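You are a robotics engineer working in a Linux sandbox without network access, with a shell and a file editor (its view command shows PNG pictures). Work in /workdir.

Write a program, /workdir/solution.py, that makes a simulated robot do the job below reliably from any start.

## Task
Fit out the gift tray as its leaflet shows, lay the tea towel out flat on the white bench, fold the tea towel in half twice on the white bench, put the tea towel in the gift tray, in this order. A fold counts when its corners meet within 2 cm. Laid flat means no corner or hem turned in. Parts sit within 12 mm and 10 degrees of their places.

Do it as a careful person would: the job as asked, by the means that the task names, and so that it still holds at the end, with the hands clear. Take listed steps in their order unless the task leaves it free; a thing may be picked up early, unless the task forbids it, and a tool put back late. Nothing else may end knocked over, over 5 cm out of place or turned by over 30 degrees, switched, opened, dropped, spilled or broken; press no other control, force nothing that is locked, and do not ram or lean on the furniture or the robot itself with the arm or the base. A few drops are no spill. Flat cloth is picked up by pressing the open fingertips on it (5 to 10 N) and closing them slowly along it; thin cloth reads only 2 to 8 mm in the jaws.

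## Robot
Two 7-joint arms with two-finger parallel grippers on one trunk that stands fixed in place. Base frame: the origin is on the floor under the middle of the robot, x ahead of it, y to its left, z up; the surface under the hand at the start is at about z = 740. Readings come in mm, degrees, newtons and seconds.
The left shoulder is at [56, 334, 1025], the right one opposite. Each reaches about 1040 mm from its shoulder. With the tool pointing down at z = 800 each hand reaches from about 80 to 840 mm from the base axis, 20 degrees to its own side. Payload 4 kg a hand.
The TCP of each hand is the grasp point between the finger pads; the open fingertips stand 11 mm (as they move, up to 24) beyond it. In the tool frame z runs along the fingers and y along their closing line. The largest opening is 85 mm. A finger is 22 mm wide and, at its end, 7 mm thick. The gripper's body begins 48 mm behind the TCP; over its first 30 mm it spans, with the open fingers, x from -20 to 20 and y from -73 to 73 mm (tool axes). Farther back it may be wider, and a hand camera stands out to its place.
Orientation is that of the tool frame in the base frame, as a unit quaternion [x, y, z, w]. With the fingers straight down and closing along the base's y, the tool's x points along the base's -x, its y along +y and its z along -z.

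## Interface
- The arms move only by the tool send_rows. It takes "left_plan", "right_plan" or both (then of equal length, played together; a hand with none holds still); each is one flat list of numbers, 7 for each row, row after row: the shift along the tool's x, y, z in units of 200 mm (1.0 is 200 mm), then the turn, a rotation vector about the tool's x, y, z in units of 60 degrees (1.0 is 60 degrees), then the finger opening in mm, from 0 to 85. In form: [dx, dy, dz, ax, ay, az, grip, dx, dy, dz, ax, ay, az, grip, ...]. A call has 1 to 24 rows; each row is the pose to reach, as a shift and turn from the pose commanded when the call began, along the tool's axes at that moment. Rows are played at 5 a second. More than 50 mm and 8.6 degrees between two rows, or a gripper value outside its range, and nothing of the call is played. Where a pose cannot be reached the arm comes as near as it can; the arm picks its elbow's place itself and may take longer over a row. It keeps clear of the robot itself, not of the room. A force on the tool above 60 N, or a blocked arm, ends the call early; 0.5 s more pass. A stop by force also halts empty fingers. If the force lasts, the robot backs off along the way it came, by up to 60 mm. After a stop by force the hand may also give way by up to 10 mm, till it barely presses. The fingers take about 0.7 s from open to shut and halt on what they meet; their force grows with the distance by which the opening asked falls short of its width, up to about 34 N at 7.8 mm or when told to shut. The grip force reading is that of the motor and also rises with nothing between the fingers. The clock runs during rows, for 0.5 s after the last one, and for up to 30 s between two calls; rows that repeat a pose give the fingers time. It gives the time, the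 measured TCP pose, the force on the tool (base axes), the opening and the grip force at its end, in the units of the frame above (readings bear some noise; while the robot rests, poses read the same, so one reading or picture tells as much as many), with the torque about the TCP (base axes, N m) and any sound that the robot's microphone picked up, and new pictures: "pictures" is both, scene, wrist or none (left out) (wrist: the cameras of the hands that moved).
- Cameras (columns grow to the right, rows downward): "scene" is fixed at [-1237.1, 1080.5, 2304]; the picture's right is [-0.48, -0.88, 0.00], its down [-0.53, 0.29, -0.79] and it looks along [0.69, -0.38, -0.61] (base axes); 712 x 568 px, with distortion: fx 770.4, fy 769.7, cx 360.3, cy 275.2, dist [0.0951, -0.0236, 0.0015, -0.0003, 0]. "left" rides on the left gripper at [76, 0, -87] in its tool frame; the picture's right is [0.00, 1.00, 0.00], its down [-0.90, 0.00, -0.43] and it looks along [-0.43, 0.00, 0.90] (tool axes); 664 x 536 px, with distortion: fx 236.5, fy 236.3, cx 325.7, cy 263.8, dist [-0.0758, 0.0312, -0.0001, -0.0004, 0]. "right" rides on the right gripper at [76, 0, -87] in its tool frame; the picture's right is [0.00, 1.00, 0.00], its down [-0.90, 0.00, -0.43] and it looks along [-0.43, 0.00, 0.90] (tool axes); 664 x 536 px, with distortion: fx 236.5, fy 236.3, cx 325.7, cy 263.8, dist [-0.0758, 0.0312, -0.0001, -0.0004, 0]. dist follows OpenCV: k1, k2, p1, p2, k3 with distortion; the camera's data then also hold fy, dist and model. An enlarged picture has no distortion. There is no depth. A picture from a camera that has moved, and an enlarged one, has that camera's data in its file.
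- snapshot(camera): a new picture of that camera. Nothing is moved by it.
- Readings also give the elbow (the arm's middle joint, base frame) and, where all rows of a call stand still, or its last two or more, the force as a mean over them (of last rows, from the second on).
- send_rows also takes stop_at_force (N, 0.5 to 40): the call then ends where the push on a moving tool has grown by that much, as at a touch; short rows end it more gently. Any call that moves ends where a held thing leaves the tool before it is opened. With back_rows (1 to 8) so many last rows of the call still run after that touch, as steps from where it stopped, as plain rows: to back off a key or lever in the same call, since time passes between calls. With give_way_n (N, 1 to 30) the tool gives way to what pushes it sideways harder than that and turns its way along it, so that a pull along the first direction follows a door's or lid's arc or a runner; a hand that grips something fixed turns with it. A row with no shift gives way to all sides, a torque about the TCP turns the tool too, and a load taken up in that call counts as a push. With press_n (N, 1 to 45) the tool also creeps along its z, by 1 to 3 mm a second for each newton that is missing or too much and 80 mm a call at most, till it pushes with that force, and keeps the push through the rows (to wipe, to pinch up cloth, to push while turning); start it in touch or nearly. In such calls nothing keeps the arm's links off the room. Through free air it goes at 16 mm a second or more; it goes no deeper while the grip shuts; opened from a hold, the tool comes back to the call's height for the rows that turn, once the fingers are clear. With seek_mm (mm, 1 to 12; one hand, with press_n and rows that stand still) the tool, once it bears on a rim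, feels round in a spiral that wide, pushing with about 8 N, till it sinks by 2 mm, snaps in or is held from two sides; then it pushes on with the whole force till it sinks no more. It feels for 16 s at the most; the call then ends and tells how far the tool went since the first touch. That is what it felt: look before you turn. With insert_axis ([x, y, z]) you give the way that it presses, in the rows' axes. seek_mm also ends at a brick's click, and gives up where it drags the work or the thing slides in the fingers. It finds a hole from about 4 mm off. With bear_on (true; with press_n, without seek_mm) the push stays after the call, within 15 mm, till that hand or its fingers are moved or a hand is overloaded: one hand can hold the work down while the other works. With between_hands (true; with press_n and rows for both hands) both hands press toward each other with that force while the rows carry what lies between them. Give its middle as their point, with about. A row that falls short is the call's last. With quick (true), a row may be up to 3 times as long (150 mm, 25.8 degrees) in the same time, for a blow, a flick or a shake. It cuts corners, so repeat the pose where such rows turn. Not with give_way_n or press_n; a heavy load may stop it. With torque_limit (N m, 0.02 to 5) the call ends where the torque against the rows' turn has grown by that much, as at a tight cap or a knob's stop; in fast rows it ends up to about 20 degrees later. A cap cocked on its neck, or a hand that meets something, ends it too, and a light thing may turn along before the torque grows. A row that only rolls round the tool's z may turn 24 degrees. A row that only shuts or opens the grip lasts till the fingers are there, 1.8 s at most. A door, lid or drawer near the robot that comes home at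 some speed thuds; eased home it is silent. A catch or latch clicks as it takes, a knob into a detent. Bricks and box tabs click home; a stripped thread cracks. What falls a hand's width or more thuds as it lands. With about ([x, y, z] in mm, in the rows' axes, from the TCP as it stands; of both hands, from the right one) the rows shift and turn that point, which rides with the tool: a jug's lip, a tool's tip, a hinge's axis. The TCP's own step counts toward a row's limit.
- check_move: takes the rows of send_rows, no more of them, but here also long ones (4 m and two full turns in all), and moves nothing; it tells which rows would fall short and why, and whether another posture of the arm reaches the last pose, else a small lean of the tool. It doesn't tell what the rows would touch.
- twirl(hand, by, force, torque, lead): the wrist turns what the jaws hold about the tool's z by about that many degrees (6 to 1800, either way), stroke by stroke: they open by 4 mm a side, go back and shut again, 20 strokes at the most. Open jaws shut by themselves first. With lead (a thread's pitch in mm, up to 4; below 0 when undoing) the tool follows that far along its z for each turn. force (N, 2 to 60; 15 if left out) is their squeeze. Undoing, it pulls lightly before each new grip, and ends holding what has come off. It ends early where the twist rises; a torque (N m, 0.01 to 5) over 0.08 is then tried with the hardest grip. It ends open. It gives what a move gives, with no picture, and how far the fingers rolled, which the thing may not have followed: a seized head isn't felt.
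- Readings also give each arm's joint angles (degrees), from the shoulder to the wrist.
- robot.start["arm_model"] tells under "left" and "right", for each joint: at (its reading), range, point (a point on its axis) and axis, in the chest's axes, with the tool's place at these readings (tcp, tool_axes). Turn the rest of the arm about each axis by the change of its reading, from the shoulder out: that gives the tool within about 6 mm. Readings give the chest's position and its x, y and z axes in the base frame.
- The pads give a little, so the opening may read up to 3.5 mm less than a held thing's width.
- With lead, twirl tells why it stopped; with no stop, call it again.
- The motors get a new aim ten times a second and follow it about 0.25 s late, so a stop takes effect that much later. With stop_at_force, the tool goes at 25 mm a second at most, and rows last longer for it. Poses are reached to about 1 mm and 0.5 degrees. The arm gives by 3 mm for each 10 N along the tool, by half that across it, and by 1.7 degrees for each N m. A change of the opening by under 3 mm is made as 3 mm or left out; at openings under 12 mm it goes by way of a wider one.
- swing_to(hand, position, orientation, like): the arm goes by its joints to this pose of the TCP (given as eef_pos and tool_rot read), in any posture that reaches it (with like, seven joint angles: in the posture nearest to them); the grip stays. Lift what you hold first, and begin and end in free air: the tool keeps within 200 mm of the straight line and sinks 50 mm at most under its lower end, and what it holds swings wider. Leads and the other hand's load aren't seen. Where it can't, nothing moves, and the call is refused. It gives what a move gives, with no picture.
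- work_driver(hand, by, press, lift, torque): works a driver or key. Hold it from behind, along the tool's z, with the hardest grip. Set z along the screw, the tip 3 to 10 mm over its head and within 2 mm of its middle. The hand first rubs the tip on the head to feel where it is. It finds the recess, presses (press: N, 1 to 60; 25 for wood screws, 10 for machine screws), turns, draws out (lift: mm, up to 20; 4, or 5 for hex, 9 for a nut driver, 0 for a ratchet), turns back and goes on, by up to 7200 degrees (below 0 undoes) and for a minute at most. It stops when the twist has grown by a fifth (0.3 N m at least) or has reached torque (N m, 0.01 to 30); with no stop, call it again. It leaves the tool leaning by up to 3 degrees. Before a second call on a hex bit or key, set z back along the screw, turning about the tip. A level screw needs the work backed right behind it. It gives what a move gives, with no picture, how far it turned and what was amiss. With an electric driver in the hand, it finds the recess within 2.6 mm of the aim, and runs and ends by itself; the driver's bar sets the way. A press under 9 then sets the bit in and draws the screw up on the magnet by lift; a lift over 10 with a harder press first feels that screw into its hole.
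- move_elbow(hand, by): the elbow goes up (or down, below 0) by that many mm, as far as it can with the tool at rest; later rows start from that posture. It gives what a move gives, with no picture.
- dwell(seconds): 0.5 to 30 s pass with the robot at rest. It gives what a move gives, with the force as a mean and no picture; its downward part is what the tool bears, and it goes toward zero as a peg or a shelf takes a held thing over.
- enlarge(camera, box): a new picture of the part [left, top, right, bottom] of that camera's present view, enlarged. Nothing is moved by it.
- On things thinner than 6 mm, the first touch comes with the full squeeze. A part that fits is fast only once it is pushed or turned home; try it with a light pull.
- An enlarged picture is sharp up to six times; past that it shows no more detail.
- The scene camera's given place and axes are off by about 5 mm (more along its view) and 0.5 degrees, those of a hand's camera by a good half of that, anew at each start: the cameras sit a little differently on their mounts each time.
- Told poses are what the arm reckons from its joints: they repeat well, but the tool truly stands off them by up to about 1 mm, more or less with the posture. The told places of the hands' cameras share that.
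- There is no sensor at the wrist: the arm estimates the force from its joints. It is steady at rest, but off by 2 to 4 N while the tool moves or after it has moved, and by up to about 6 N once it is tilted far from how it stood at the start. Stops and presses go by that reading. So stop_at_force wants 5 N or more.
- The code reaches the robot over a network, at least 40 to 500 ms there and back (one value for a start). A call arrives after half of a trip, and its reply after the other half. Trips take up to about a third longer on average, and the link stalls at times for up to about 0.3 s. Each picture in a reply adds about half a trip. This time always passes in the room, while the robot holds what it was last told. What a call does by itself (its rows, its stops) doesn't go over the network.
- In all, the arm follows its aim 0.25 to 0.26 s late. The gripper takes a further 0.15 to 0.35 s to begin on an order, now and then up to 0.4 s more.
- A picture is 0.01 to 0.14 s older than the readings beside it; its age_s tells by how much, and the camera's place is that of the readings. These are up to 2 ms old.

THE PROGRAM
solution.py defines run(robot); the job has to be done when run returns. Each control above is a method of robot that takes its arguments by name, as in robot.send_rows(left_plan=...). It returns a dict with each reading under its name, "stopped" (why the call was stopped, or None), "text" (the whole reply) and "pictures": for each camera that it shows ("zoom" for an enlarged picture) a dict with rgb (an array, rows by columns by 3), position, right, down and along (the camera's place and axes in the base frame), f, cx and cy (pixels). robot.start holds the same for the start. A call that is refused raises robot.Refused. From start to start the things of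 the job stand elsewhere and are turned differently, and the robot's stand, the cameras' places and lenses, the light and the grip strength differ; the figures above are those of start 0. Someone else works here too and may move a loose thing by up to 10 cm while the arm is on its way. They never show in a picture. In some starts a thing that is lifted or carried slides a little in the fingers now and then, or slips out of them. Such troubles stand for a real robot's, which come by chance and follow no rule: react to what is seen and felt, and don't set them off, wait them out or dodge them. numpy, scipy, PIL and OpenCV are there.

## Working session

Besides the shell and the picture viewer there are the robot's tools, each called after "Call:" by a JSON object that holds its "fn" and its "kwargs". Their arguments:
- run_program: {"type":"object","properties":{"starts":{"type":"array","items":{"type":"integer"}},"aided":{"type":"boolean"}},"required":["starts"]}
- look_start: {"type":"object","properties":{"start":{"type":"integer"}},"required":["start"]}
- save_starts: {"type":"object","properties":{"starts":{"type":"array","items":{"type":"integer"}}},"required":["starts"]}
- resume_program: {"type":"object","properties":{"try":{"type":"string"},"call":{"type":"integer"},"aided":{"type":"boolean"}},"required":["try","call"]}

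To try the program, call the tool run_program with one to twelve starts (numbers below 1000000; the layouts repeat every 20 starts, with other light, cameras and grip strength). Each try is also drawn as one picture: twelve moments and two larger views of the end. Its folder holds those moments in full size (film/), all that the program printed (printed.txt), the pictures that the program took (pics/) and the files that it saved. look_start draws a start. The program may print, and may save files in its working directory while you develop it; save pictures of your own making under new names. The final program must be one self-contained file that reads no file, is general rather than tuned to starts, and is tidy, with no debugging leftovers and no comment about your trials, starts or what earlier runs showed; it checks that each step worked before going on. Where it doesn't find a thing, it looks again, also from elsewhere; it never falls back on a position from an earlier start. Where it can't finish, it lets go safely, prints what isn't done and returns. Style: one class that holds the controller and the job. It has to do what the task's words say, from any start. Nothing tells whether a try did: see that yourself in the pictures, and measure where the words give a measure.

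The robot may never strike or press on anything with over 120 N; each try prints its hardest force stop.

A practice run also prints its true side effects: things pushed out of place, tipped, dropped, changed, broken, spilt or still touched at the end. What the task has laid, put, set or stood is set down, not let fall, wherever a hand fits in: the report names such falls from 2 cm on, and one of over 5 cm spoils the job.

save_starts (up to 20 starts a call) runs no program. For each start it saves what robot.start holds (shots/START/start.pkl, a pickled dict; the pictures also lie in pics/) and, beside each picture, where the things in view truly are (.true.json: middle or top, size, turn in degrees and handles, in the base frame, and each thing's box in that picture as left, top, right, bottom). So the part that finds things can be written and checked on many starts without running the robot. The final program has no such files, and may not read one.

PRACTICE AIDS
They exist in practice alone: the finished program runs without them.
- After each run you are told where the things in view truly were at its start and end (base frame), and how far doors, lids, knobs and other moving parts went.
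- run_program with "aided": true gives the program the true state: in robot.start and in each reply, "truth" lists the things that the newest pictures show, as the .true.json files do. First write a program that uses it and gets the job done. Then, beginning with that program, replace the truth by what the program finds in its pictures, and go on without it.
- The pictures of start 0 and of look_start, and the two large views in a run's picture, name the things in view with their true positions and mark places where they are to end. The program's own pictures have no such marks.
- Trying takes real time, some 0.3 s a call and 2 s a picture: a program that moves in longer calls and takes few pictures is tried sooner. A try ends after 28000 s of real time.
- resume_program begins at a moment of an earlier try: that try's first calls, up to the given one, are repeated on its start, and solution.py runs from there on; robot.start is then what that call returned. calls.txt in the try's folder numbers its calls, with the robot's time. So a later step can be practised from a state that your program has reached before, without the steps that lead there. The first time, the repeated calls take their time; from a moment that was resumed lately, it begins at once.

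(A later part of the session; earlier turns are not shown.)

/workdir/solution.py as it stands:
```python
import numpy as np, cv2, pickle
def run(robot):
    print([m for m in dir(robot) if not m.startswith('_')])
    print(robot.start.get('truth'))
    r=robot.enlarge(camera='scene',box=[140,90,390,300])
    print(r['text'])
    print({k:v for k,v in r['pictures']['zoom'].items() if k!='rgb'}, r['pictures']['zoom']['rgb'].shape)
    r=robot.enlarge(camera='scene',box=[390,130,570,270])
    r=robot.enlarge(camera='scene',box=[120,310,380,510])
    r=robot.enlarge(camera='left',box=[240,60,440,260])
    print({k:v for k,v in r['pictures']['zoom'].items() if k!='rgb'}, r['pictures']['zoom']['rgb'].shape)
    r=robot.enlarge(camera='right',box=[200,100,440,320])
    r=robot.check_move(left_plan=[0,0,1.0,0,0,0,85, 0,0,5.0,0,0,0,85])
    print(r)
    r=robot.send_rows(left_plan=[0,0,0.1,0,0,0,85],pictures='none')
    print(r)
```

```bash
cd /workdir; ls -R runs/002_start3 | head -50; cut -c1-900 runs/002_start3/printed.txt | head -50; cat runs/002_start3/calls.txt
```

```text
runs/002_start3:
calls.txt
film
film.png
pics
printed.txt
solution.py

runs/002_start3/film:
00_0s.png
01_0s.png
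02_0s.png
03_0s.png
04_0s.png
05_0s.png
06_2s.png
07_2s.png
08_2s.png
09_2s.png
10_2s.png
11_2s.png

runs/002_start3/pics:
000_left.json
000_left.png
000_right.json
000_right.png
000_scene.json
000_scene.png
001_zoom.json
001_zoom.png
002_zoom.json
002_zoom.png
003_zoom.json
003_zoom.png
004_zoom.json
004_zoom.png
005_zoom.json
005_zoom.png
['Refused', 'start']
[{'name': 'purple card divider', 'centre': [390.0, 653.0, 767.0], 'size': [3.0, 263.0, 42.0], 'yaw': -90.0, 'tilt': 0, 'foot_top_z': [746.0, 788.0]}, {'name': 'pink notelet box', 'centre': [252.0, 717.0, 767.0], 'size': [50.0, 110.0, 42.0], 'yaw': -72.0, 'tilt': 0, 'foot_top_z': [746.0, 788.0]}, {'name': 'blue seal box', 'centre': [549.0, 777.0, 766.0], 'size': [50.0, 75.0, 42.0], 'yaw': 9.0, 'tilt': 8, 'foot_top_z': [740.0, 792.0]}, {'name': 'yellow peg box', 'centre': [455.0, 711.0, 767.0], 'size': [50.0, 65.0, 42.0], 'yaw': -50.0, 'tilt': 0, 'foot_top_z': [746.0, 788.0]}, {'name': 'tea towel', 'centre': [476.0, 426.0, 760.0], 'corners': [[356.0, 417.0, 741.0], [482.0, 323.0, 749.0], [596.0, 336.0, 776.0], [513.0, 546.0, 756.0]], 'top_z': 807.0, 'own_corners': [[461.0, 511.0, 741.0], [356.0, 417.0, 741.0], [591.0, 390.0, 754.0], [513.0, 546.0, 756.0]], 'lies_open': 0.27}, {'name': 'whi
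2.74 times; it has an f, cx and cy of its own
{'position': array([ -67.7,  968. , 1624.7]), 'right': array([-0.7613, -0.6484,  0.    ]), 'down': array([-0.4777,  0.5609, -0.6761]), 'along': array([ 0.4384, -0.5147, -0.7368]), 'f': 1574.7, 'cx': 612.6, 'cy': 502.9, 'age_s': 0.075} (571, 712, 3)
{'position': array([ 375.2,  413. , 1132.2]), 'right': array([-7.e-04,  1.e+00,  6.e-04]), 'down': array([9.020e-01, 2.000e-04, 4.318e-01]), 'along': array([ 4.318e-01,  9.000e-04, -9.020e-01]), 'f': 604.1, 'cx': 293.0, 'cy': 545.9, 'age_s': 0.098} (536, 664, 3)
{'stopped': None, 'text': 'left hand would fall short: row 2 (row 2: joint 2 at its end (1 is at the shoulder); short by 116.0 mm and 0.0 degrees; no clear posture reaches the last pose from here)', 'left hand would fall short': 'row 2 (row 2: joint 2 at its end (1 is at the shoulder); short by 116.0 mm and 0.0 degrees; no clear posture reaches the last pose from here)', 'truth': [{'name': 'purple card divider', 'centre': [390.0, 653.0, 767.0], 'size': [3.0, 263.0, 42.0], 'yaw': -90.0, 'tilt': 0, 'foot_top_z': [746.0, 788.0]}, {'name': 'pink notelet box', 'centre': [252.0, 717.0, 767.0], 'size': [50.0, 110.0, 42.0], 'yaw': -72.0, 'tilt': 0, 'foot_top_z': [746.0, 788.0]}, {'name': 'blue seal box', 'centre': [549.0, 777.0, 766.0], 'size': [50.0, 75.0, 42.0], 'yaw': 9.0, 'tilt': 8, 'foot_top_z': [740.0, 792.0]}, {'name': 'yellow peg box', 'centre': [455.0, 711.0, 767.0], 'size': [50.0, 65.0
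{'stopped': None, 'text': "t: 1.9\nleft_eef_pos: [451.9, 413.4, 1026.0]\nleft_tool_rot: [0.0, 1.0, 0.0, 0.0]\nleft_wrist_force: [0.5, 2.0, -0.9]\nleft_wrist_torque: [-0.27, -0.07, 0.1]\nleft_grip_width: 85.3\nleft_grasp_force: 0.1\nleft_joint angles: [28.9, 18.6, 55.6, 95.4, -15.9, 74.4, -150.4]\nleft_elbow: [186.0, 269.9, 1422.1]\nright_eef_pos: [376.0, 18.1, 1032.9]\nright_tool_rot: [0.0, 1.0, 0.0, 0.0]\nright_wrist_force: [-0.1, 0.0, -0.1]\nright_wrist_torque: [0.01, -0.02, 0.0]\nright_grip_width: 85.3\nright_grasp_force: 0.1\nright_joint angles: [48.3, 22.8, 1.1, 80.1, -0.4, 77.0, 132.7]\nright_elbow: [173.2, -211.0, 1413.0]\nleft joints allow a turn about the tool's z of: [350.0, -70.0]\nchest position: [0.0, 0.0, 1024.8]\nchest axes: [[1.0, 0.0, 0.0], [0.0, 1.0, 0.0], [0.0, 0.0, 1.0]]", 't': 1.9, 'left_eef_pos': [451.9, 413.4, 1026.0], 'left_tool_rot': [0.0, 1.0, 0.0, 0.0], 'left_w
1 0.1 s enlarge
2 0.3 s enlarge
3 0.5 s enlarge
4 0.7 s enlarge
5 0.9 s enlarge
6 1.1 s check_move
7 1.9 s send_rows
```

View /workdir/runs/002_start3/pics/001_zoom.png

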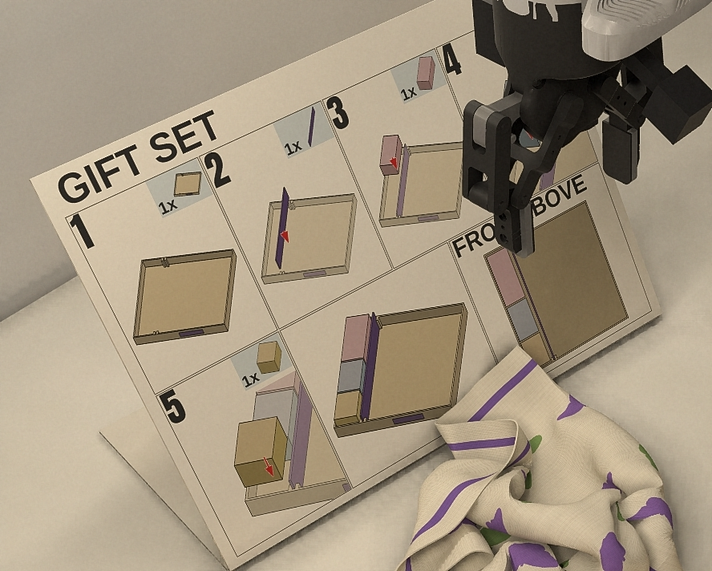

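View /workdir/runs/002_start3/pics/003_zoom.png

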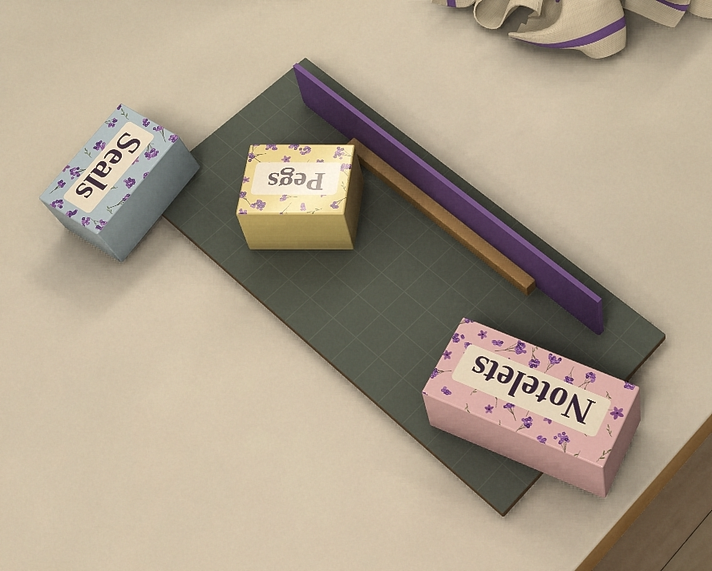

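View /workdir/runs/002_start3/pics/004_zoom.png

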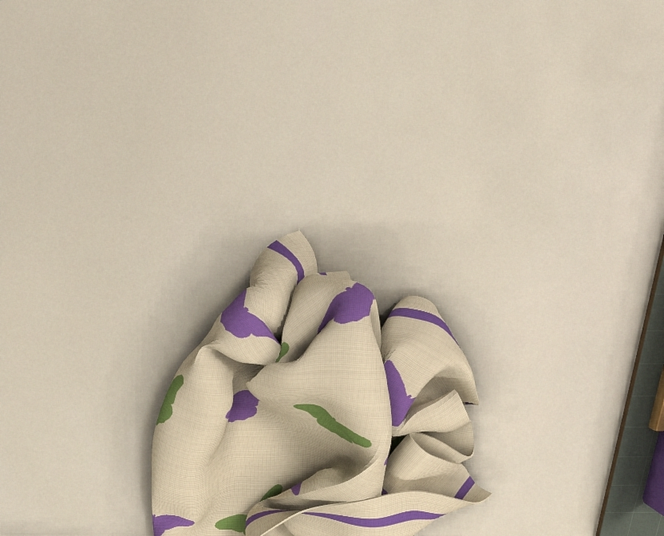

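View /workdir/runs/002_start3/pics/005_zoom.png

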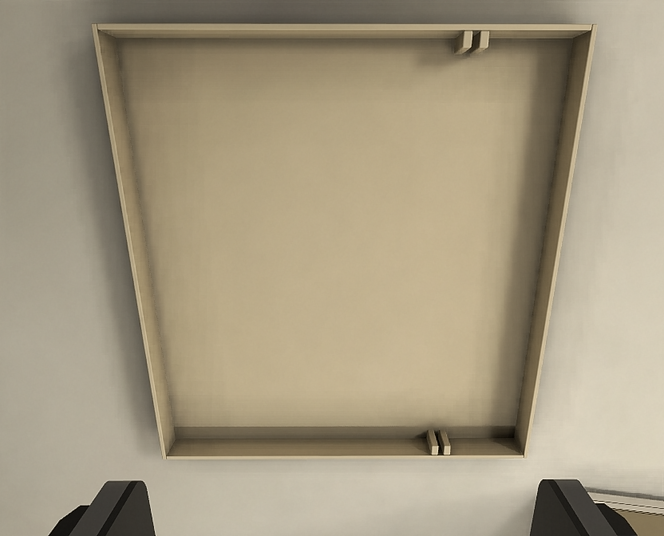

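```bash
mkdir -p /workdir/dev; cd /workdir/dev; cat > base.py <<'EOF'
import time, pickle, json
import cv2
import numpy as np
from scipy.spatial.transform import Rotation as Rot
np.set_printoptions(precision=1, suppress=True, linewidth=200)
UP = np.array([0, 0, 1.0])
def V(*a): return np.array(a, float)
def unit(v):
    v = np.asarray(v, float); return v / max(np.linalg.norm(v), 1e-9)
def down(yaw=0.0, lean=0.0, roll=0.0):
    """Tool pointing down, turned by yaw about the vertical; lean tips the fingers forward (away from the camera side)."""
    return (Rot.from_euler('z', yaw, degrees=True) * Rot.from_euler('y', 180 - lean, degrees=True)* Rot.from_euler('x', roll, degrees=True)).as_matrix()

class Base:
    def __init__(self, robot):
        self.robot = robot
        self.p, self.R, self.grip = {}, {}, {}
        self.note(robot.start)
        for h in ('left', 'right'):
            self.grip[h] = min(85.0, robot.start[h + '_grip_width'])
        self.n = 0
    def note(self, r):
        self.last = r
        if 'truth' in r: self.truth = r['truth']
        if 'left_eef_pos' in r:
            self.state = r
            for h in ('left', 'right'):
                self.p[h] = np.array(r[h + '_eef_pos'], float)
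                self.R[h] = Rot.from_quat(r[h + '_tool_rot']).as_matrix()
        return r
    def thing(self, name):
        c = [t for t in self.truth if t['name'] == name and 'centre' in t]
        return c[0] if c else None
    def play(self, paths, **kw):
        """paths: hand -> list of (p, R, grip)."""
        n = max(len(v) for v in paths.values())
        r = None
        for i in range(0, n, 24):
            plans = {}
            for h, path in paths.items():
                path = list(path) + [path[-1]] * (n - len(path))
                rows = []
                for p, R, g in path[i:i + 24]:
                    rows += list(self.R[h].T @ (p - self.p[h]) / 200) + list(Rot.from_matrix(self.R[h].T @ R).as_rotvec(degrees=True) / 60) + [float(np.clip(g, 0, 85))]
                    self.grip[h] = g
                plans[h + '_plan'] = [float(x) for x in rows]
            r = self.note(self.robot.send_rows(pictures='none', **plans, **kw))
            if r['stopped']:
                print('  stopped:', r['stopped']); break
        return r
    def move(self, goals, step=40.0, turn=7.0, hold=0, **kw):
        """goals: hand -> list of waypoints (p, R, grip), None keeps; same count per hand."""
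        paths = {h: [] for h in goals}
        cur = {h: (self.p[h], self.R[h], self.grip[h]) for h in goals}
        for k in range(max(len(v) for v in goals.values())):
            nxt = {}
            for h, w in goals.items():
                w = w[min(k, len(w) - 1)]
                w = tuple(w) + (None,) * (3 - len(w))
                nxt[h] = tuple(c if x is None else (np.asarray(x, float)) for c, x in zip(cur[h], w))
            n = 1
            for h in goals:
                rv = Rot.from_matrix(cur[h][1].T @ nxt[h][1]).magnitude() * 57.3
                n = max(n, int(np.ceil(np.linalg.norm(nxt[h][0] - cur[h][0]) / step)), int(np.ceil(rv / turn)))
            for h in goals:
                rv = Rot.from_matrix(cur[h][1].T @ nxt[h][1]).as_rotvec()
                for i in range(1, n + 1):
                    s = i / n
                    paths[h].append((cur[h][0] + s * (nxt[h][0] - cur[h][0]), cur[h][1] @ Rot.from_rotvec(s * rv).as_matrix(), float(nxt[h][2])))
            cur = nxt
        for h in goals: paths[h] += [paths[h][-1]] * hold
        r = self.play(paths, **kw)
        for h in goals:
            e = np.linalg.norm(self.p[h] - cur[h][0])
            if e > 5 and not kw: print('  short', h, round(e, 1), self.p[h], cur[h][0], r['text'].split('t: ')[0][:300])
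        return r
    def go(self, h, p=None, R=None, g=None, **kw):
        return self.move({h: [(p, R, g)]}, **kw)
    def snap(self, cam):
        r = self.note(self.robot.snapshot(camera=cam))
        return r['pictures'][cam]
    def zoom(self, cam, box):
        r = self.note(self.robot.enlarge(camera=cam, box=[int(b) for b in box]))
        return r['pictures']['zoom']
    def show(self, tag, h):
        s = self.state
        print(tag, 't', s['t'], h, self.p[h], 'F', s[h + '_wrist_force'], 'w', s[h + '_grip_width'], 'gf', s[h + '_grasp_force'], 'q', s[h + '_joint angles'], 'real', round(time.time() - T0))
    def towel(self):
        t = self.thing('tea towel')
        if t: print('   towel', t['own_corners'], t['lies_open'], 'top', t['top_z'], {k: v for k, v in t.items() if k not in ('own_corners', 'lies_open', 'top_z', 'name')})
        return t
T0 = time.time()
EOF
cat > e1.py <<'EOF'
class Job(Base):
    def pinch(self, h, xy, yaw=0, opening=40):
        R = down(yaw)
        self.go(h, V(xy[0], xy[1], 860), R, opening)
        r = self.go(h, V(xy[0], xy[1], 790), R, opening)
        r = self.go(h, V(xy[0], xy[1], 745), R, opening, step=5, stop_at_force=6)
        self.show('touch', h)
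        p = self.p[h]
        r = self.play({h: [(p, R, opening)] * 3 + [(p, R, g) for g in np.linspace(opening, 0, 10)] + [(p, R, 0)] * 3}, press_n=7)
        print(r['text'][:200])
        self.show('pinched', h)
    def run(self):
        t = self.towel()
        c = np.array(t['own_corners'])
        self.pinch('left', c[1][:2] + V(14, 0), 0)
        self.snap('left')
        self.go('left', V(380, 380, 1000)); self.show('up', 'left'); self.snap('scene'); self.towel()
        self.go('left', V(380, 380, 1330)); self.show('up', 'left'); self.snap('scene'); self.towel()
        self.snap('left')
        self.go('right', V(380, 20, 1050), down(90, 60))
        self.show('look', 'right')
        self.snap('right'); self.towel()
        self.note(self.robot.dwell(seconds=3)); self.towel()
        self.show('end', 'left')
def run(robot):
    Job(robot).run()
EOF
cat base.py e1.py > ../solution.py
```

```text
(no output)
```

Call:
{"fn": "run_program", "kwargs": {"starts": [3], "aided": true}}

```text
start 3: the program ran to its end; ended at 29 s after 13 calls; force stops 0; side effects: gt towel is still touched; picture: runs/003_start3/film.png
truly, at the start (base frame, mm): purple card divider middle [390.0, 653.0, 767.0], turned -90.0 degrees; pink notelet box middle [252.0, 717.0, 767.0], turned -72.0 degrees; blue seal box middle [549.0, 777.0, 766.0], turned 9.0 degrees; yellow peg box middle [455.0, 711.0, 767.0], turned -50.0 degrees; tea towel middle [476.0, 426.0, 760.0], its own corners [[461.0, 511.0, 741.0], [356.0, 417.0, 741.0], [591.0, 390.0, 754.0], [513.0, 546.0, 756.0]], 27% lying open; white bench top [580.0, 330.0, 740.0], turned -90.0 degrees; gift tray top [380.0, -12.0, 744.0], turned -90.0 degrees; gift tray middle [380.0, 20.0,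 755.0], turned -90.0 degrees; gift set leaflet middle [683.0, 383.0, 873.0], turned -98.0 degrees; gift parts board middle [390.0, 698.0, 748.0], turned -90.0 degrees
truly, at the end (base frame, mm): purple card divider middle [390.0, 653.0, 767.0], turned -90.0 degrees; pink notelet box middle [252.0, 717.0, 767.0], turned -72.0 degrees; blue seal box middle [549.0, 777.0, 766.0], turned 9.0 degrees; yellow peg box middle [455.0, 711.0, 767.0], turned -50.0 degrees; tea towel middle [413.0, 385.0, 1137.0], its own corners [[390.0, 375.0, 1061.0], [372.0, 374.0, 1244.0], [392.0, 344.0, 1001.0], [428.0, 438.0, 944.0]], 12% lying open; white bench top [580.0, 330.0, 740.0], turned -90.0 degrees; gift tray top [380.0, -12.0, 744.0], turned -90.0 degrees; gift tray middle [380.0, 20.0, 755.0], turned -90.0 degrees
96.0, 336.0, 776.0], [513.0, 546.0, 756.0]]}
  stopped: stopped in row 7 (left hand): the force on the tool changed by as much as was asked; the commanded pose now lies on the row's line, as far along as the tool got
touch t 5.0 left [369.9 416.5 764.5] F [-2.2, 0.1, -0.1] w 40.0 gf 0.4 q [7.0, 36.2, 31.1, 130.9, -47.6, 24.4, -116.2] real 11
t: 14.4
left_eef_pos: [370.8, 417.2, 765.7]
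left_tool_rot: [0.0, 1.0, 0.001, 0.005]
left_wrist_force: [-1.0, 0.9, 7.0]
left_mean force: [-1.14, 1.16, 7.19]
left_wrist_torque: [0.0, -0.16, -0.03]
left_
pinched t 14.4 left [370.8 417.2 765.7] F [-1.0, 0.9, 7.0] w 3.2 gf 11.6 q [6.6, 35.9, 30.8, 131.1, -48.1, 24.0, -115.5] real 38
up t 16.6 left [381.5 381.  997.3] F [-0.2, 1.2, -1.5] w 2.8 gf 10.6 q [44.4, 7.7, 60.9, 111.5, -7.5, 64.8, -160.6] real 49
   towel [[381.0, 386.0, 781.0], [371.0, 375.0, 965.0], [417.0, 346.0, 741.0], [415.0, 512.0, 741.0]] 0.17 top 1003.0 {'centre': [415.0, 390.0, 862.0], 'corners': [[310.0, 442.0, 799.0], [429.0, 306.0, 816.0], [514.0, 423.0, 759.0], [415.0, 512.0, 741.0]]}
  short left 52.2 [ 380.7  379.8 1277.8] [ 380.  380. 1330.] 
up t 19.6 left [ 380.7  379.8 1277.8] F [-0.3, 1.8, -2.1] w 2.8 gf 10.1 q [29.1, 6.6, 47.6, 57.8, -5.6, 117.5, -164.3] real 60
   towel [[390.0, 380.0, 1062.0], [371.0, 375.0, 1244.0], [388.0, 347.0, 1002.0], [426.0, 441.0, 945.0]] 0.12 top 1282.0 {'centre': [412.0, 387.0, 1137.0], 'corners': [[305.0, 381.0, 1075.0], [433.0, 318.0, 1073.0], [503.0, 417.0, 1026.0], [436.0, 445.0, 956.0]]}
  stopped: stopped in row 13 (right hand): the arm was blocked (upper arm on something outside); the commanded pose is now the measured one
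  short right 12.2 [ 378.6   30.9 1044.8] [ 380.   20. 1050.] 
look t 24.8 right [ 378.6   30.9 1044.8] F [0.0, -1.1, 0.8] w 85.3 gf 0.0 q [-33.5, 36.1, -91.1, 117.9, 34.0, 21.6, 175.4] real 77
   towel [[390.0, 376.0, 1061.0], [372.0, 374.0, 1244.0], [392.0, 345.0, 1001.0], [426.0, 436.0, 944.0]] 0.12 top 1282.0 {'centre': [413.0, 386.0, 1137.0], 'corners': [[301.0, 395.0, 1070.0], [317.0, 371.0, 1076.0], [503.0, 403.0, 1032.0], [490.0, 437.0, 1007.0]]}
   towel [[390.0, 376.0, 1061.0], [372.0, 374.0, 1244.0], [392.0, 344.0, 1001.0], [428.0, 438.0, 944.0]] 0.12 top 1282.0 {'centre': [413.0, 385.0, 1137.0], 'corners': [[302.0, 395.0, 1070.0], [317.0, 371.0, 1075.0], [503.0, 402.0, 1032.0], [491.0, 437.0, 1007.0]]}
end t 28.6 left [ 381.2  379.  1277.4] F [-1.0, 0.6, -0.6] w 2.8 gf 10.3 q [24.3, 6.4, 41.3, 57.6, -4.8, 117.4, -165.4] real 85
```

View /workdir/runs/003_start3/film.png

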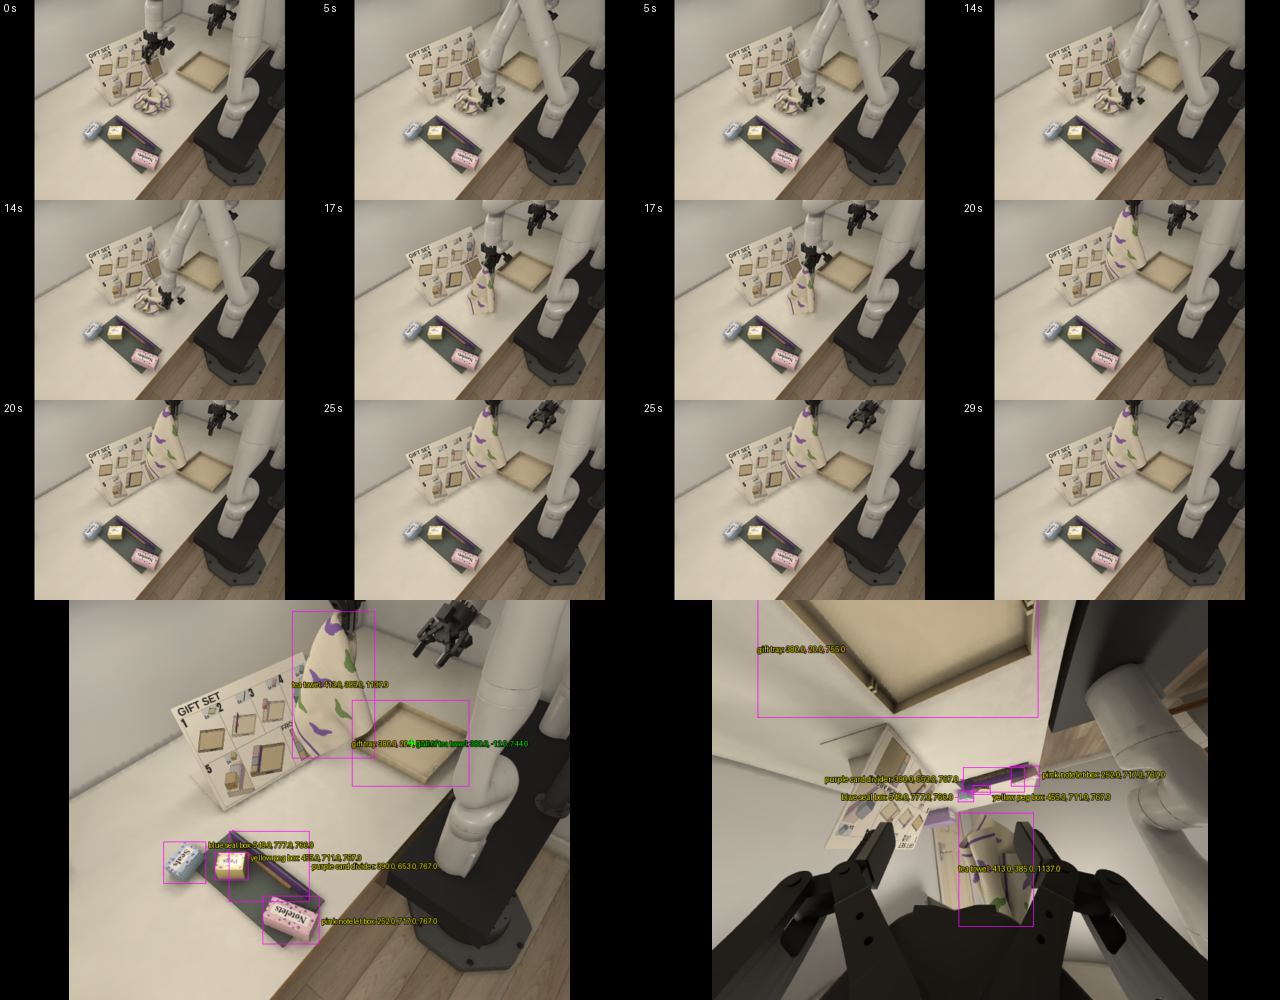

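```bash
cd /workdir; cat > dev/mont.py <<'EOF'
import sys,cv2,numpy as np,glob
def mont(files,out,cols=3,w=600):
    ims=[]
    for f in files:
        im=cv2.imread(f) if isinstance(f,str) else f
        h=int(w*0.81)
        s=min(w/im.shape[1],h/im.shape[0])
        im2=cv2.resize(im,None,fx=s,fy=s,interpolation=cv2.INTER_AREA)
        c=np.zeros((h,w,3),np.uint8); c[:im2.shape[0],:im2.shape[1]]=im2[:h,:w]
        if isinstance(f,str): cv2.putText(c,'/'.join(f.split('/')[-3:]).replace('pics/','').replace('.png',''),(4,14),0,0.45,(0,0,255),1)
        ims.append(c)
    while len(ims)%cols: ims.append(ims[0]*0)
    cv2.imwrite(out,np.vstack([np.hstack(ims[i:i+cols]) for i in range(0,len(ims),cols)]))
if __name__=='__main__':
    mont(sys.argv[4:],sys.argv[1],int(sys.argv[2]),int(sys.argv[3]))
EOF
ls runs/003_start3/pics/*.png; python3 dev/mont.py v/m.png 3 620 $(ls runs/003_start3/pics/*.png | tail -n +4)
```

```text
runs/003_start3/pics/000_left.png
runs/003_start3/pics/000_right.png
runs/003_start3/pics/000_scene.png
runs/003_start3/pics/007_left.png
runs/003_start3/pics/009_scene.png
runs/003_start3/pics/011_scene.png
runs/003_start3/pics/012_left.png
runs/003_start3/pics/015_right.png
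```

View /workdir/v/m.png

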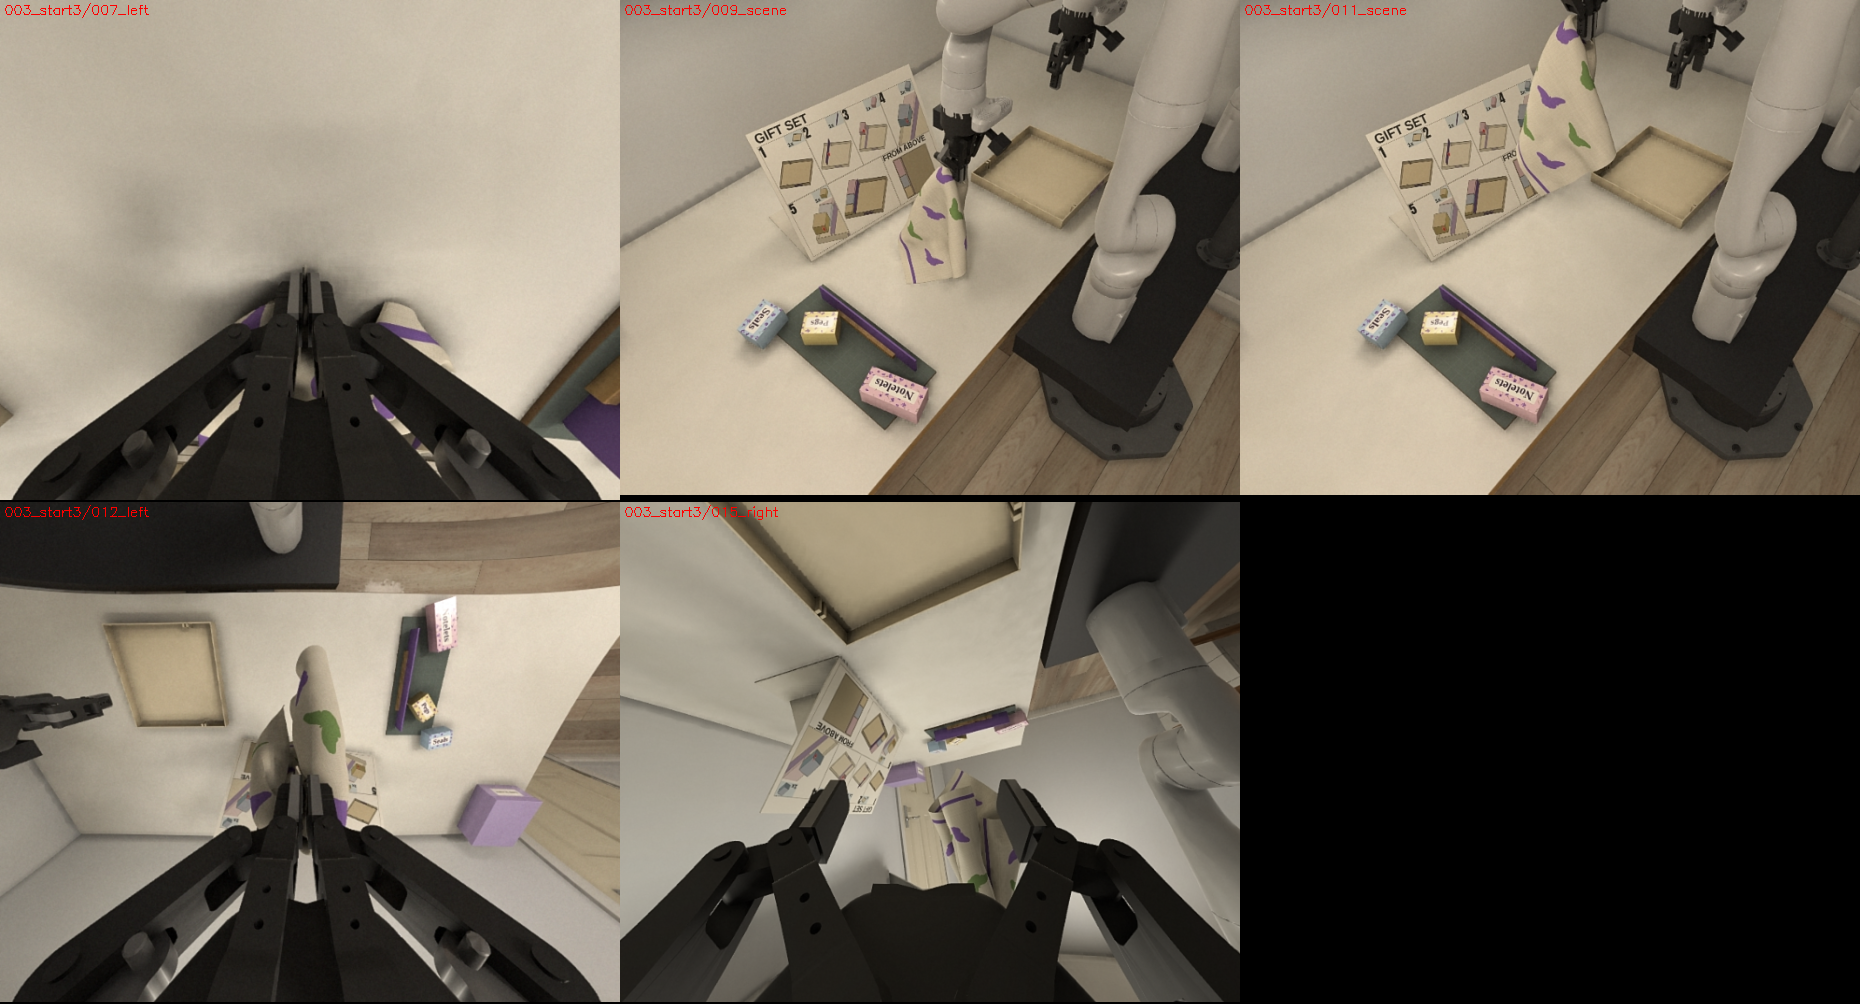

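```bash
cd /workdir; cat > dev/cam.py <<'EOF'
import numpy as np, cv2, json, pickle
def load(path):
    d=json.load(open(path.replace('.png','.json')))
    d={k:(np.array(v) if isinstance(v,list) else v) for k,v in d.items()}
    d['rgb']=cv2.imread(path)[:,:,::-1].copy()
    return d
def project(c,P):
    P=np.asarray(P,float)-c['position']
    z=P@c['along']; x=P@c['right']/z; y=P@c['down']/z
    if 'dist' in c:
        k1,k2,p1,p2,k3=c['dist']; r2=x*x+y*y; s=1+k1*r2+k2*r2**2+k3*r2**3
        x,y=x*s+2*p1*x*y+p2*(r2+2*x*x), y*s+p1*(r2+2*y*y)+2*p2*x*y
    return np.stack([c['f']*x+c['cx'],c.get('fy',c['f'])*y+c['cy']],-1)
def ortho(c,x0,x1,y0,y1,z,res=1.0):
    X,Y=np.meshgrid(np.arange(x1,x0,-res),np.arange(y1,y0,-res),indexing='ij')
    uv=project(c,np.stack([X,Y,np.full_like(X,z)],-1)).astype(np.float32)
    return cv2.remap(np.ascontiguousarray(c['rgb']),uv[...,0],uv[...,1],cv2.INTER_LINEAR)
def truth(i):
    T={}
    for c in ['scene','left','right']:
        for t in json.load(open(f'/workdir/shots/{i}/pics/000_{c}.true.json'))['things']:
            T[t['name']+('T' if 'top' in t else '')]=t
    return T
EOF
cd dev; python3 -c "
from cam import *
ims=[];ch=[]
for i in [0,1,3,4,5,6,7,8,9,11,12,13,14,16,17,18]:
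    d=pickle.load(open(f'../shots/{i}/start.pkl','rb')); T=truth(i); x,y,_=T['tea towel']['centre']
    o=ortho(d['pictures']['left'],x-190,x+130,y-160,y+160,750,1.3)
    f=cv2.GaussianBlur(o.astype(np.float32),(0,0),1.5)+2
    c=np.log(f[...,0]/f[...,2]); c-=np.median(c[-30:])
    cv2.putText(o,str(i),(4,14),0,0.5,(255,0,0),1)
    ims.append(np.hstack([o[...,::-1],cv2.cvtColor(np.clip(128+c*900,0,255).astype(np.uint8),cv2.COLOR_GRAY2BGR)]))
cv2.imwrite('../v/m.png',np.vstack([np.hstack(ims[i:i+4]) for i in range(0,16,4)]))
"
```

```text
(no output)
```

View /workdir/v/m.png

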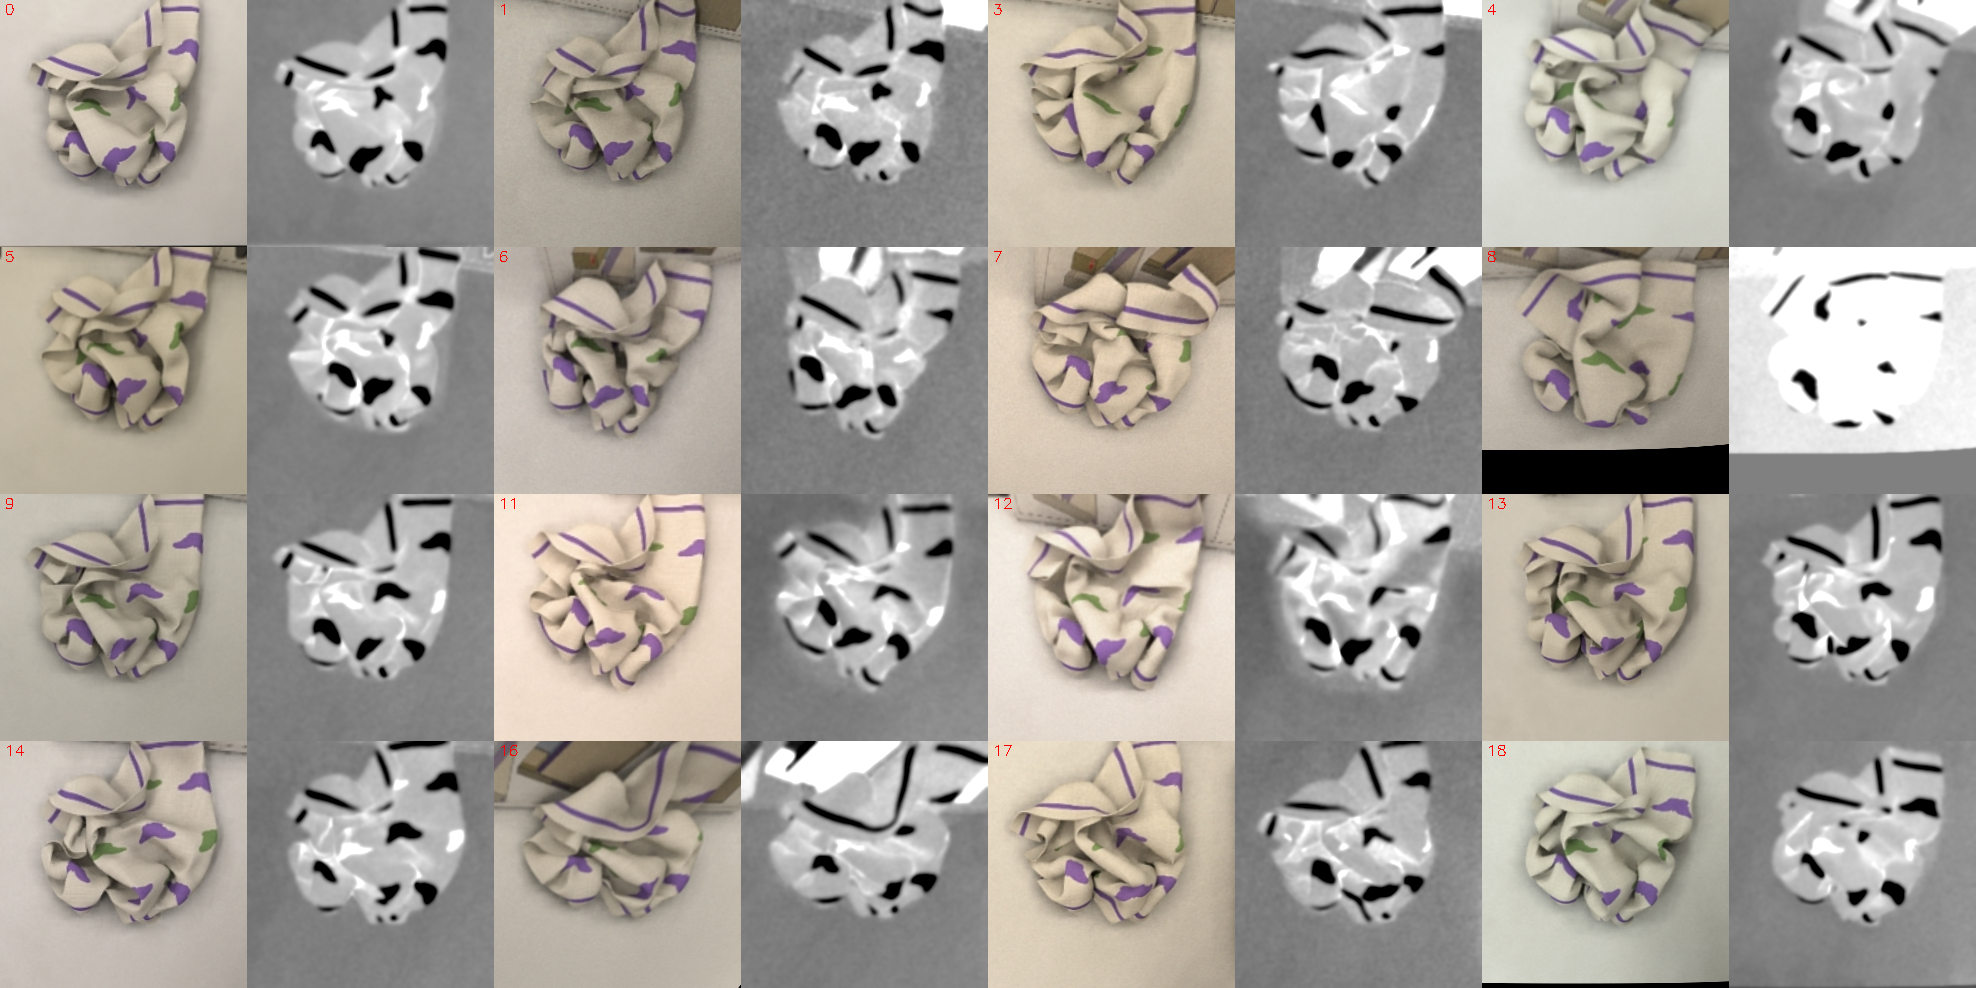

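```bash
cd /workdir/dev; cat > e2.py <<'EOF'
class Job(Base):
    def pinch(self, h, xy, yaw=0, opening=40, lean=0):
        R = down(yaw, lean)
        self.move({h: [(V(xy[0], xy[1], 860), R, opening), (V(xy[0], xy[1], 772), R, opening)]})
        p = self.p[h]
        r = self.play({h: [(p, R, opening)] * 5 + [(p, R, g) for g in np.linspace(opening, 0, 4)[1:]] + [(p, R, 0)]}, press_n=7)
        self.show('pinched', h)
    def top(self, h, x, y):
        self.go(h, V(x + 30, y, 1080), down(0), 85)
        self.zoom(h, [140, 20, 520, 310])
    def run(self):
        t = self.towel()
        tray = np.array(self.thing('gift tray')['centre'])
        c = np.array(t['own_corners'])
        self.pinch('left', np.array(t['centre'][:2]) + V(-30, 0), 0, 60)
        x = tray[0] - 20; y0 = tray[1] + 200
        self.move({'left': [(V(*self.p['left'][:2], 900),), (V(x, y0 + 50, 1180),)]}, hold=3)
        self.snap('scene'); t = self.towel()
        c = np.array(t['own_corners']); k = int(np.argmin(c[:, 2])); L = 1180 - c[k, 2]
        print('hang', L, k)
        self.move({'left': [(V(x, y0, 740 + L + 5),), (V(x, y0 + L - 30, 790),)]}, step=25)
        self.go('left', g=60); self.show('laid', 'left')
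        self.top('left', x, y0 + 200); t = self.towel()
        c = np.array(t['own_corners'])[k]; m = np.array(t['centre'])
        d = unit((m - c)[:2])
        self.pinch('left', c[:2] + 22 * d, 0, 40)
        self.snap('left')
        self.move({'left': [(V(*self.p['left'][:2], 900),), (V(x, y0 + 100, 1230),)]}, hold=3)
        self.show('hang', 'left')
        self.snap('scene'); t = self.towel()
        c = np.array(t['own_corners']); k = int(np.argmin(c[:, 2])); L = self.p['left'][2] - c[k, 2]
        print('hang', L, k)
        self.move({'left': [(V(x, y0 - 10, 740 + L + 5),), (V(x, y0 + L - 40, 790),)]}, step=25)
        self.go('left', g=60); self.show('laid', 'left')
        self.top('left', x, y0 + 200); t = self.towel()
        self.show('end', 'left')
def run(robot):
    Job(robot).run()
EOF
cat base.py e2.py > ../solution.py
```

```text
(no output)
```

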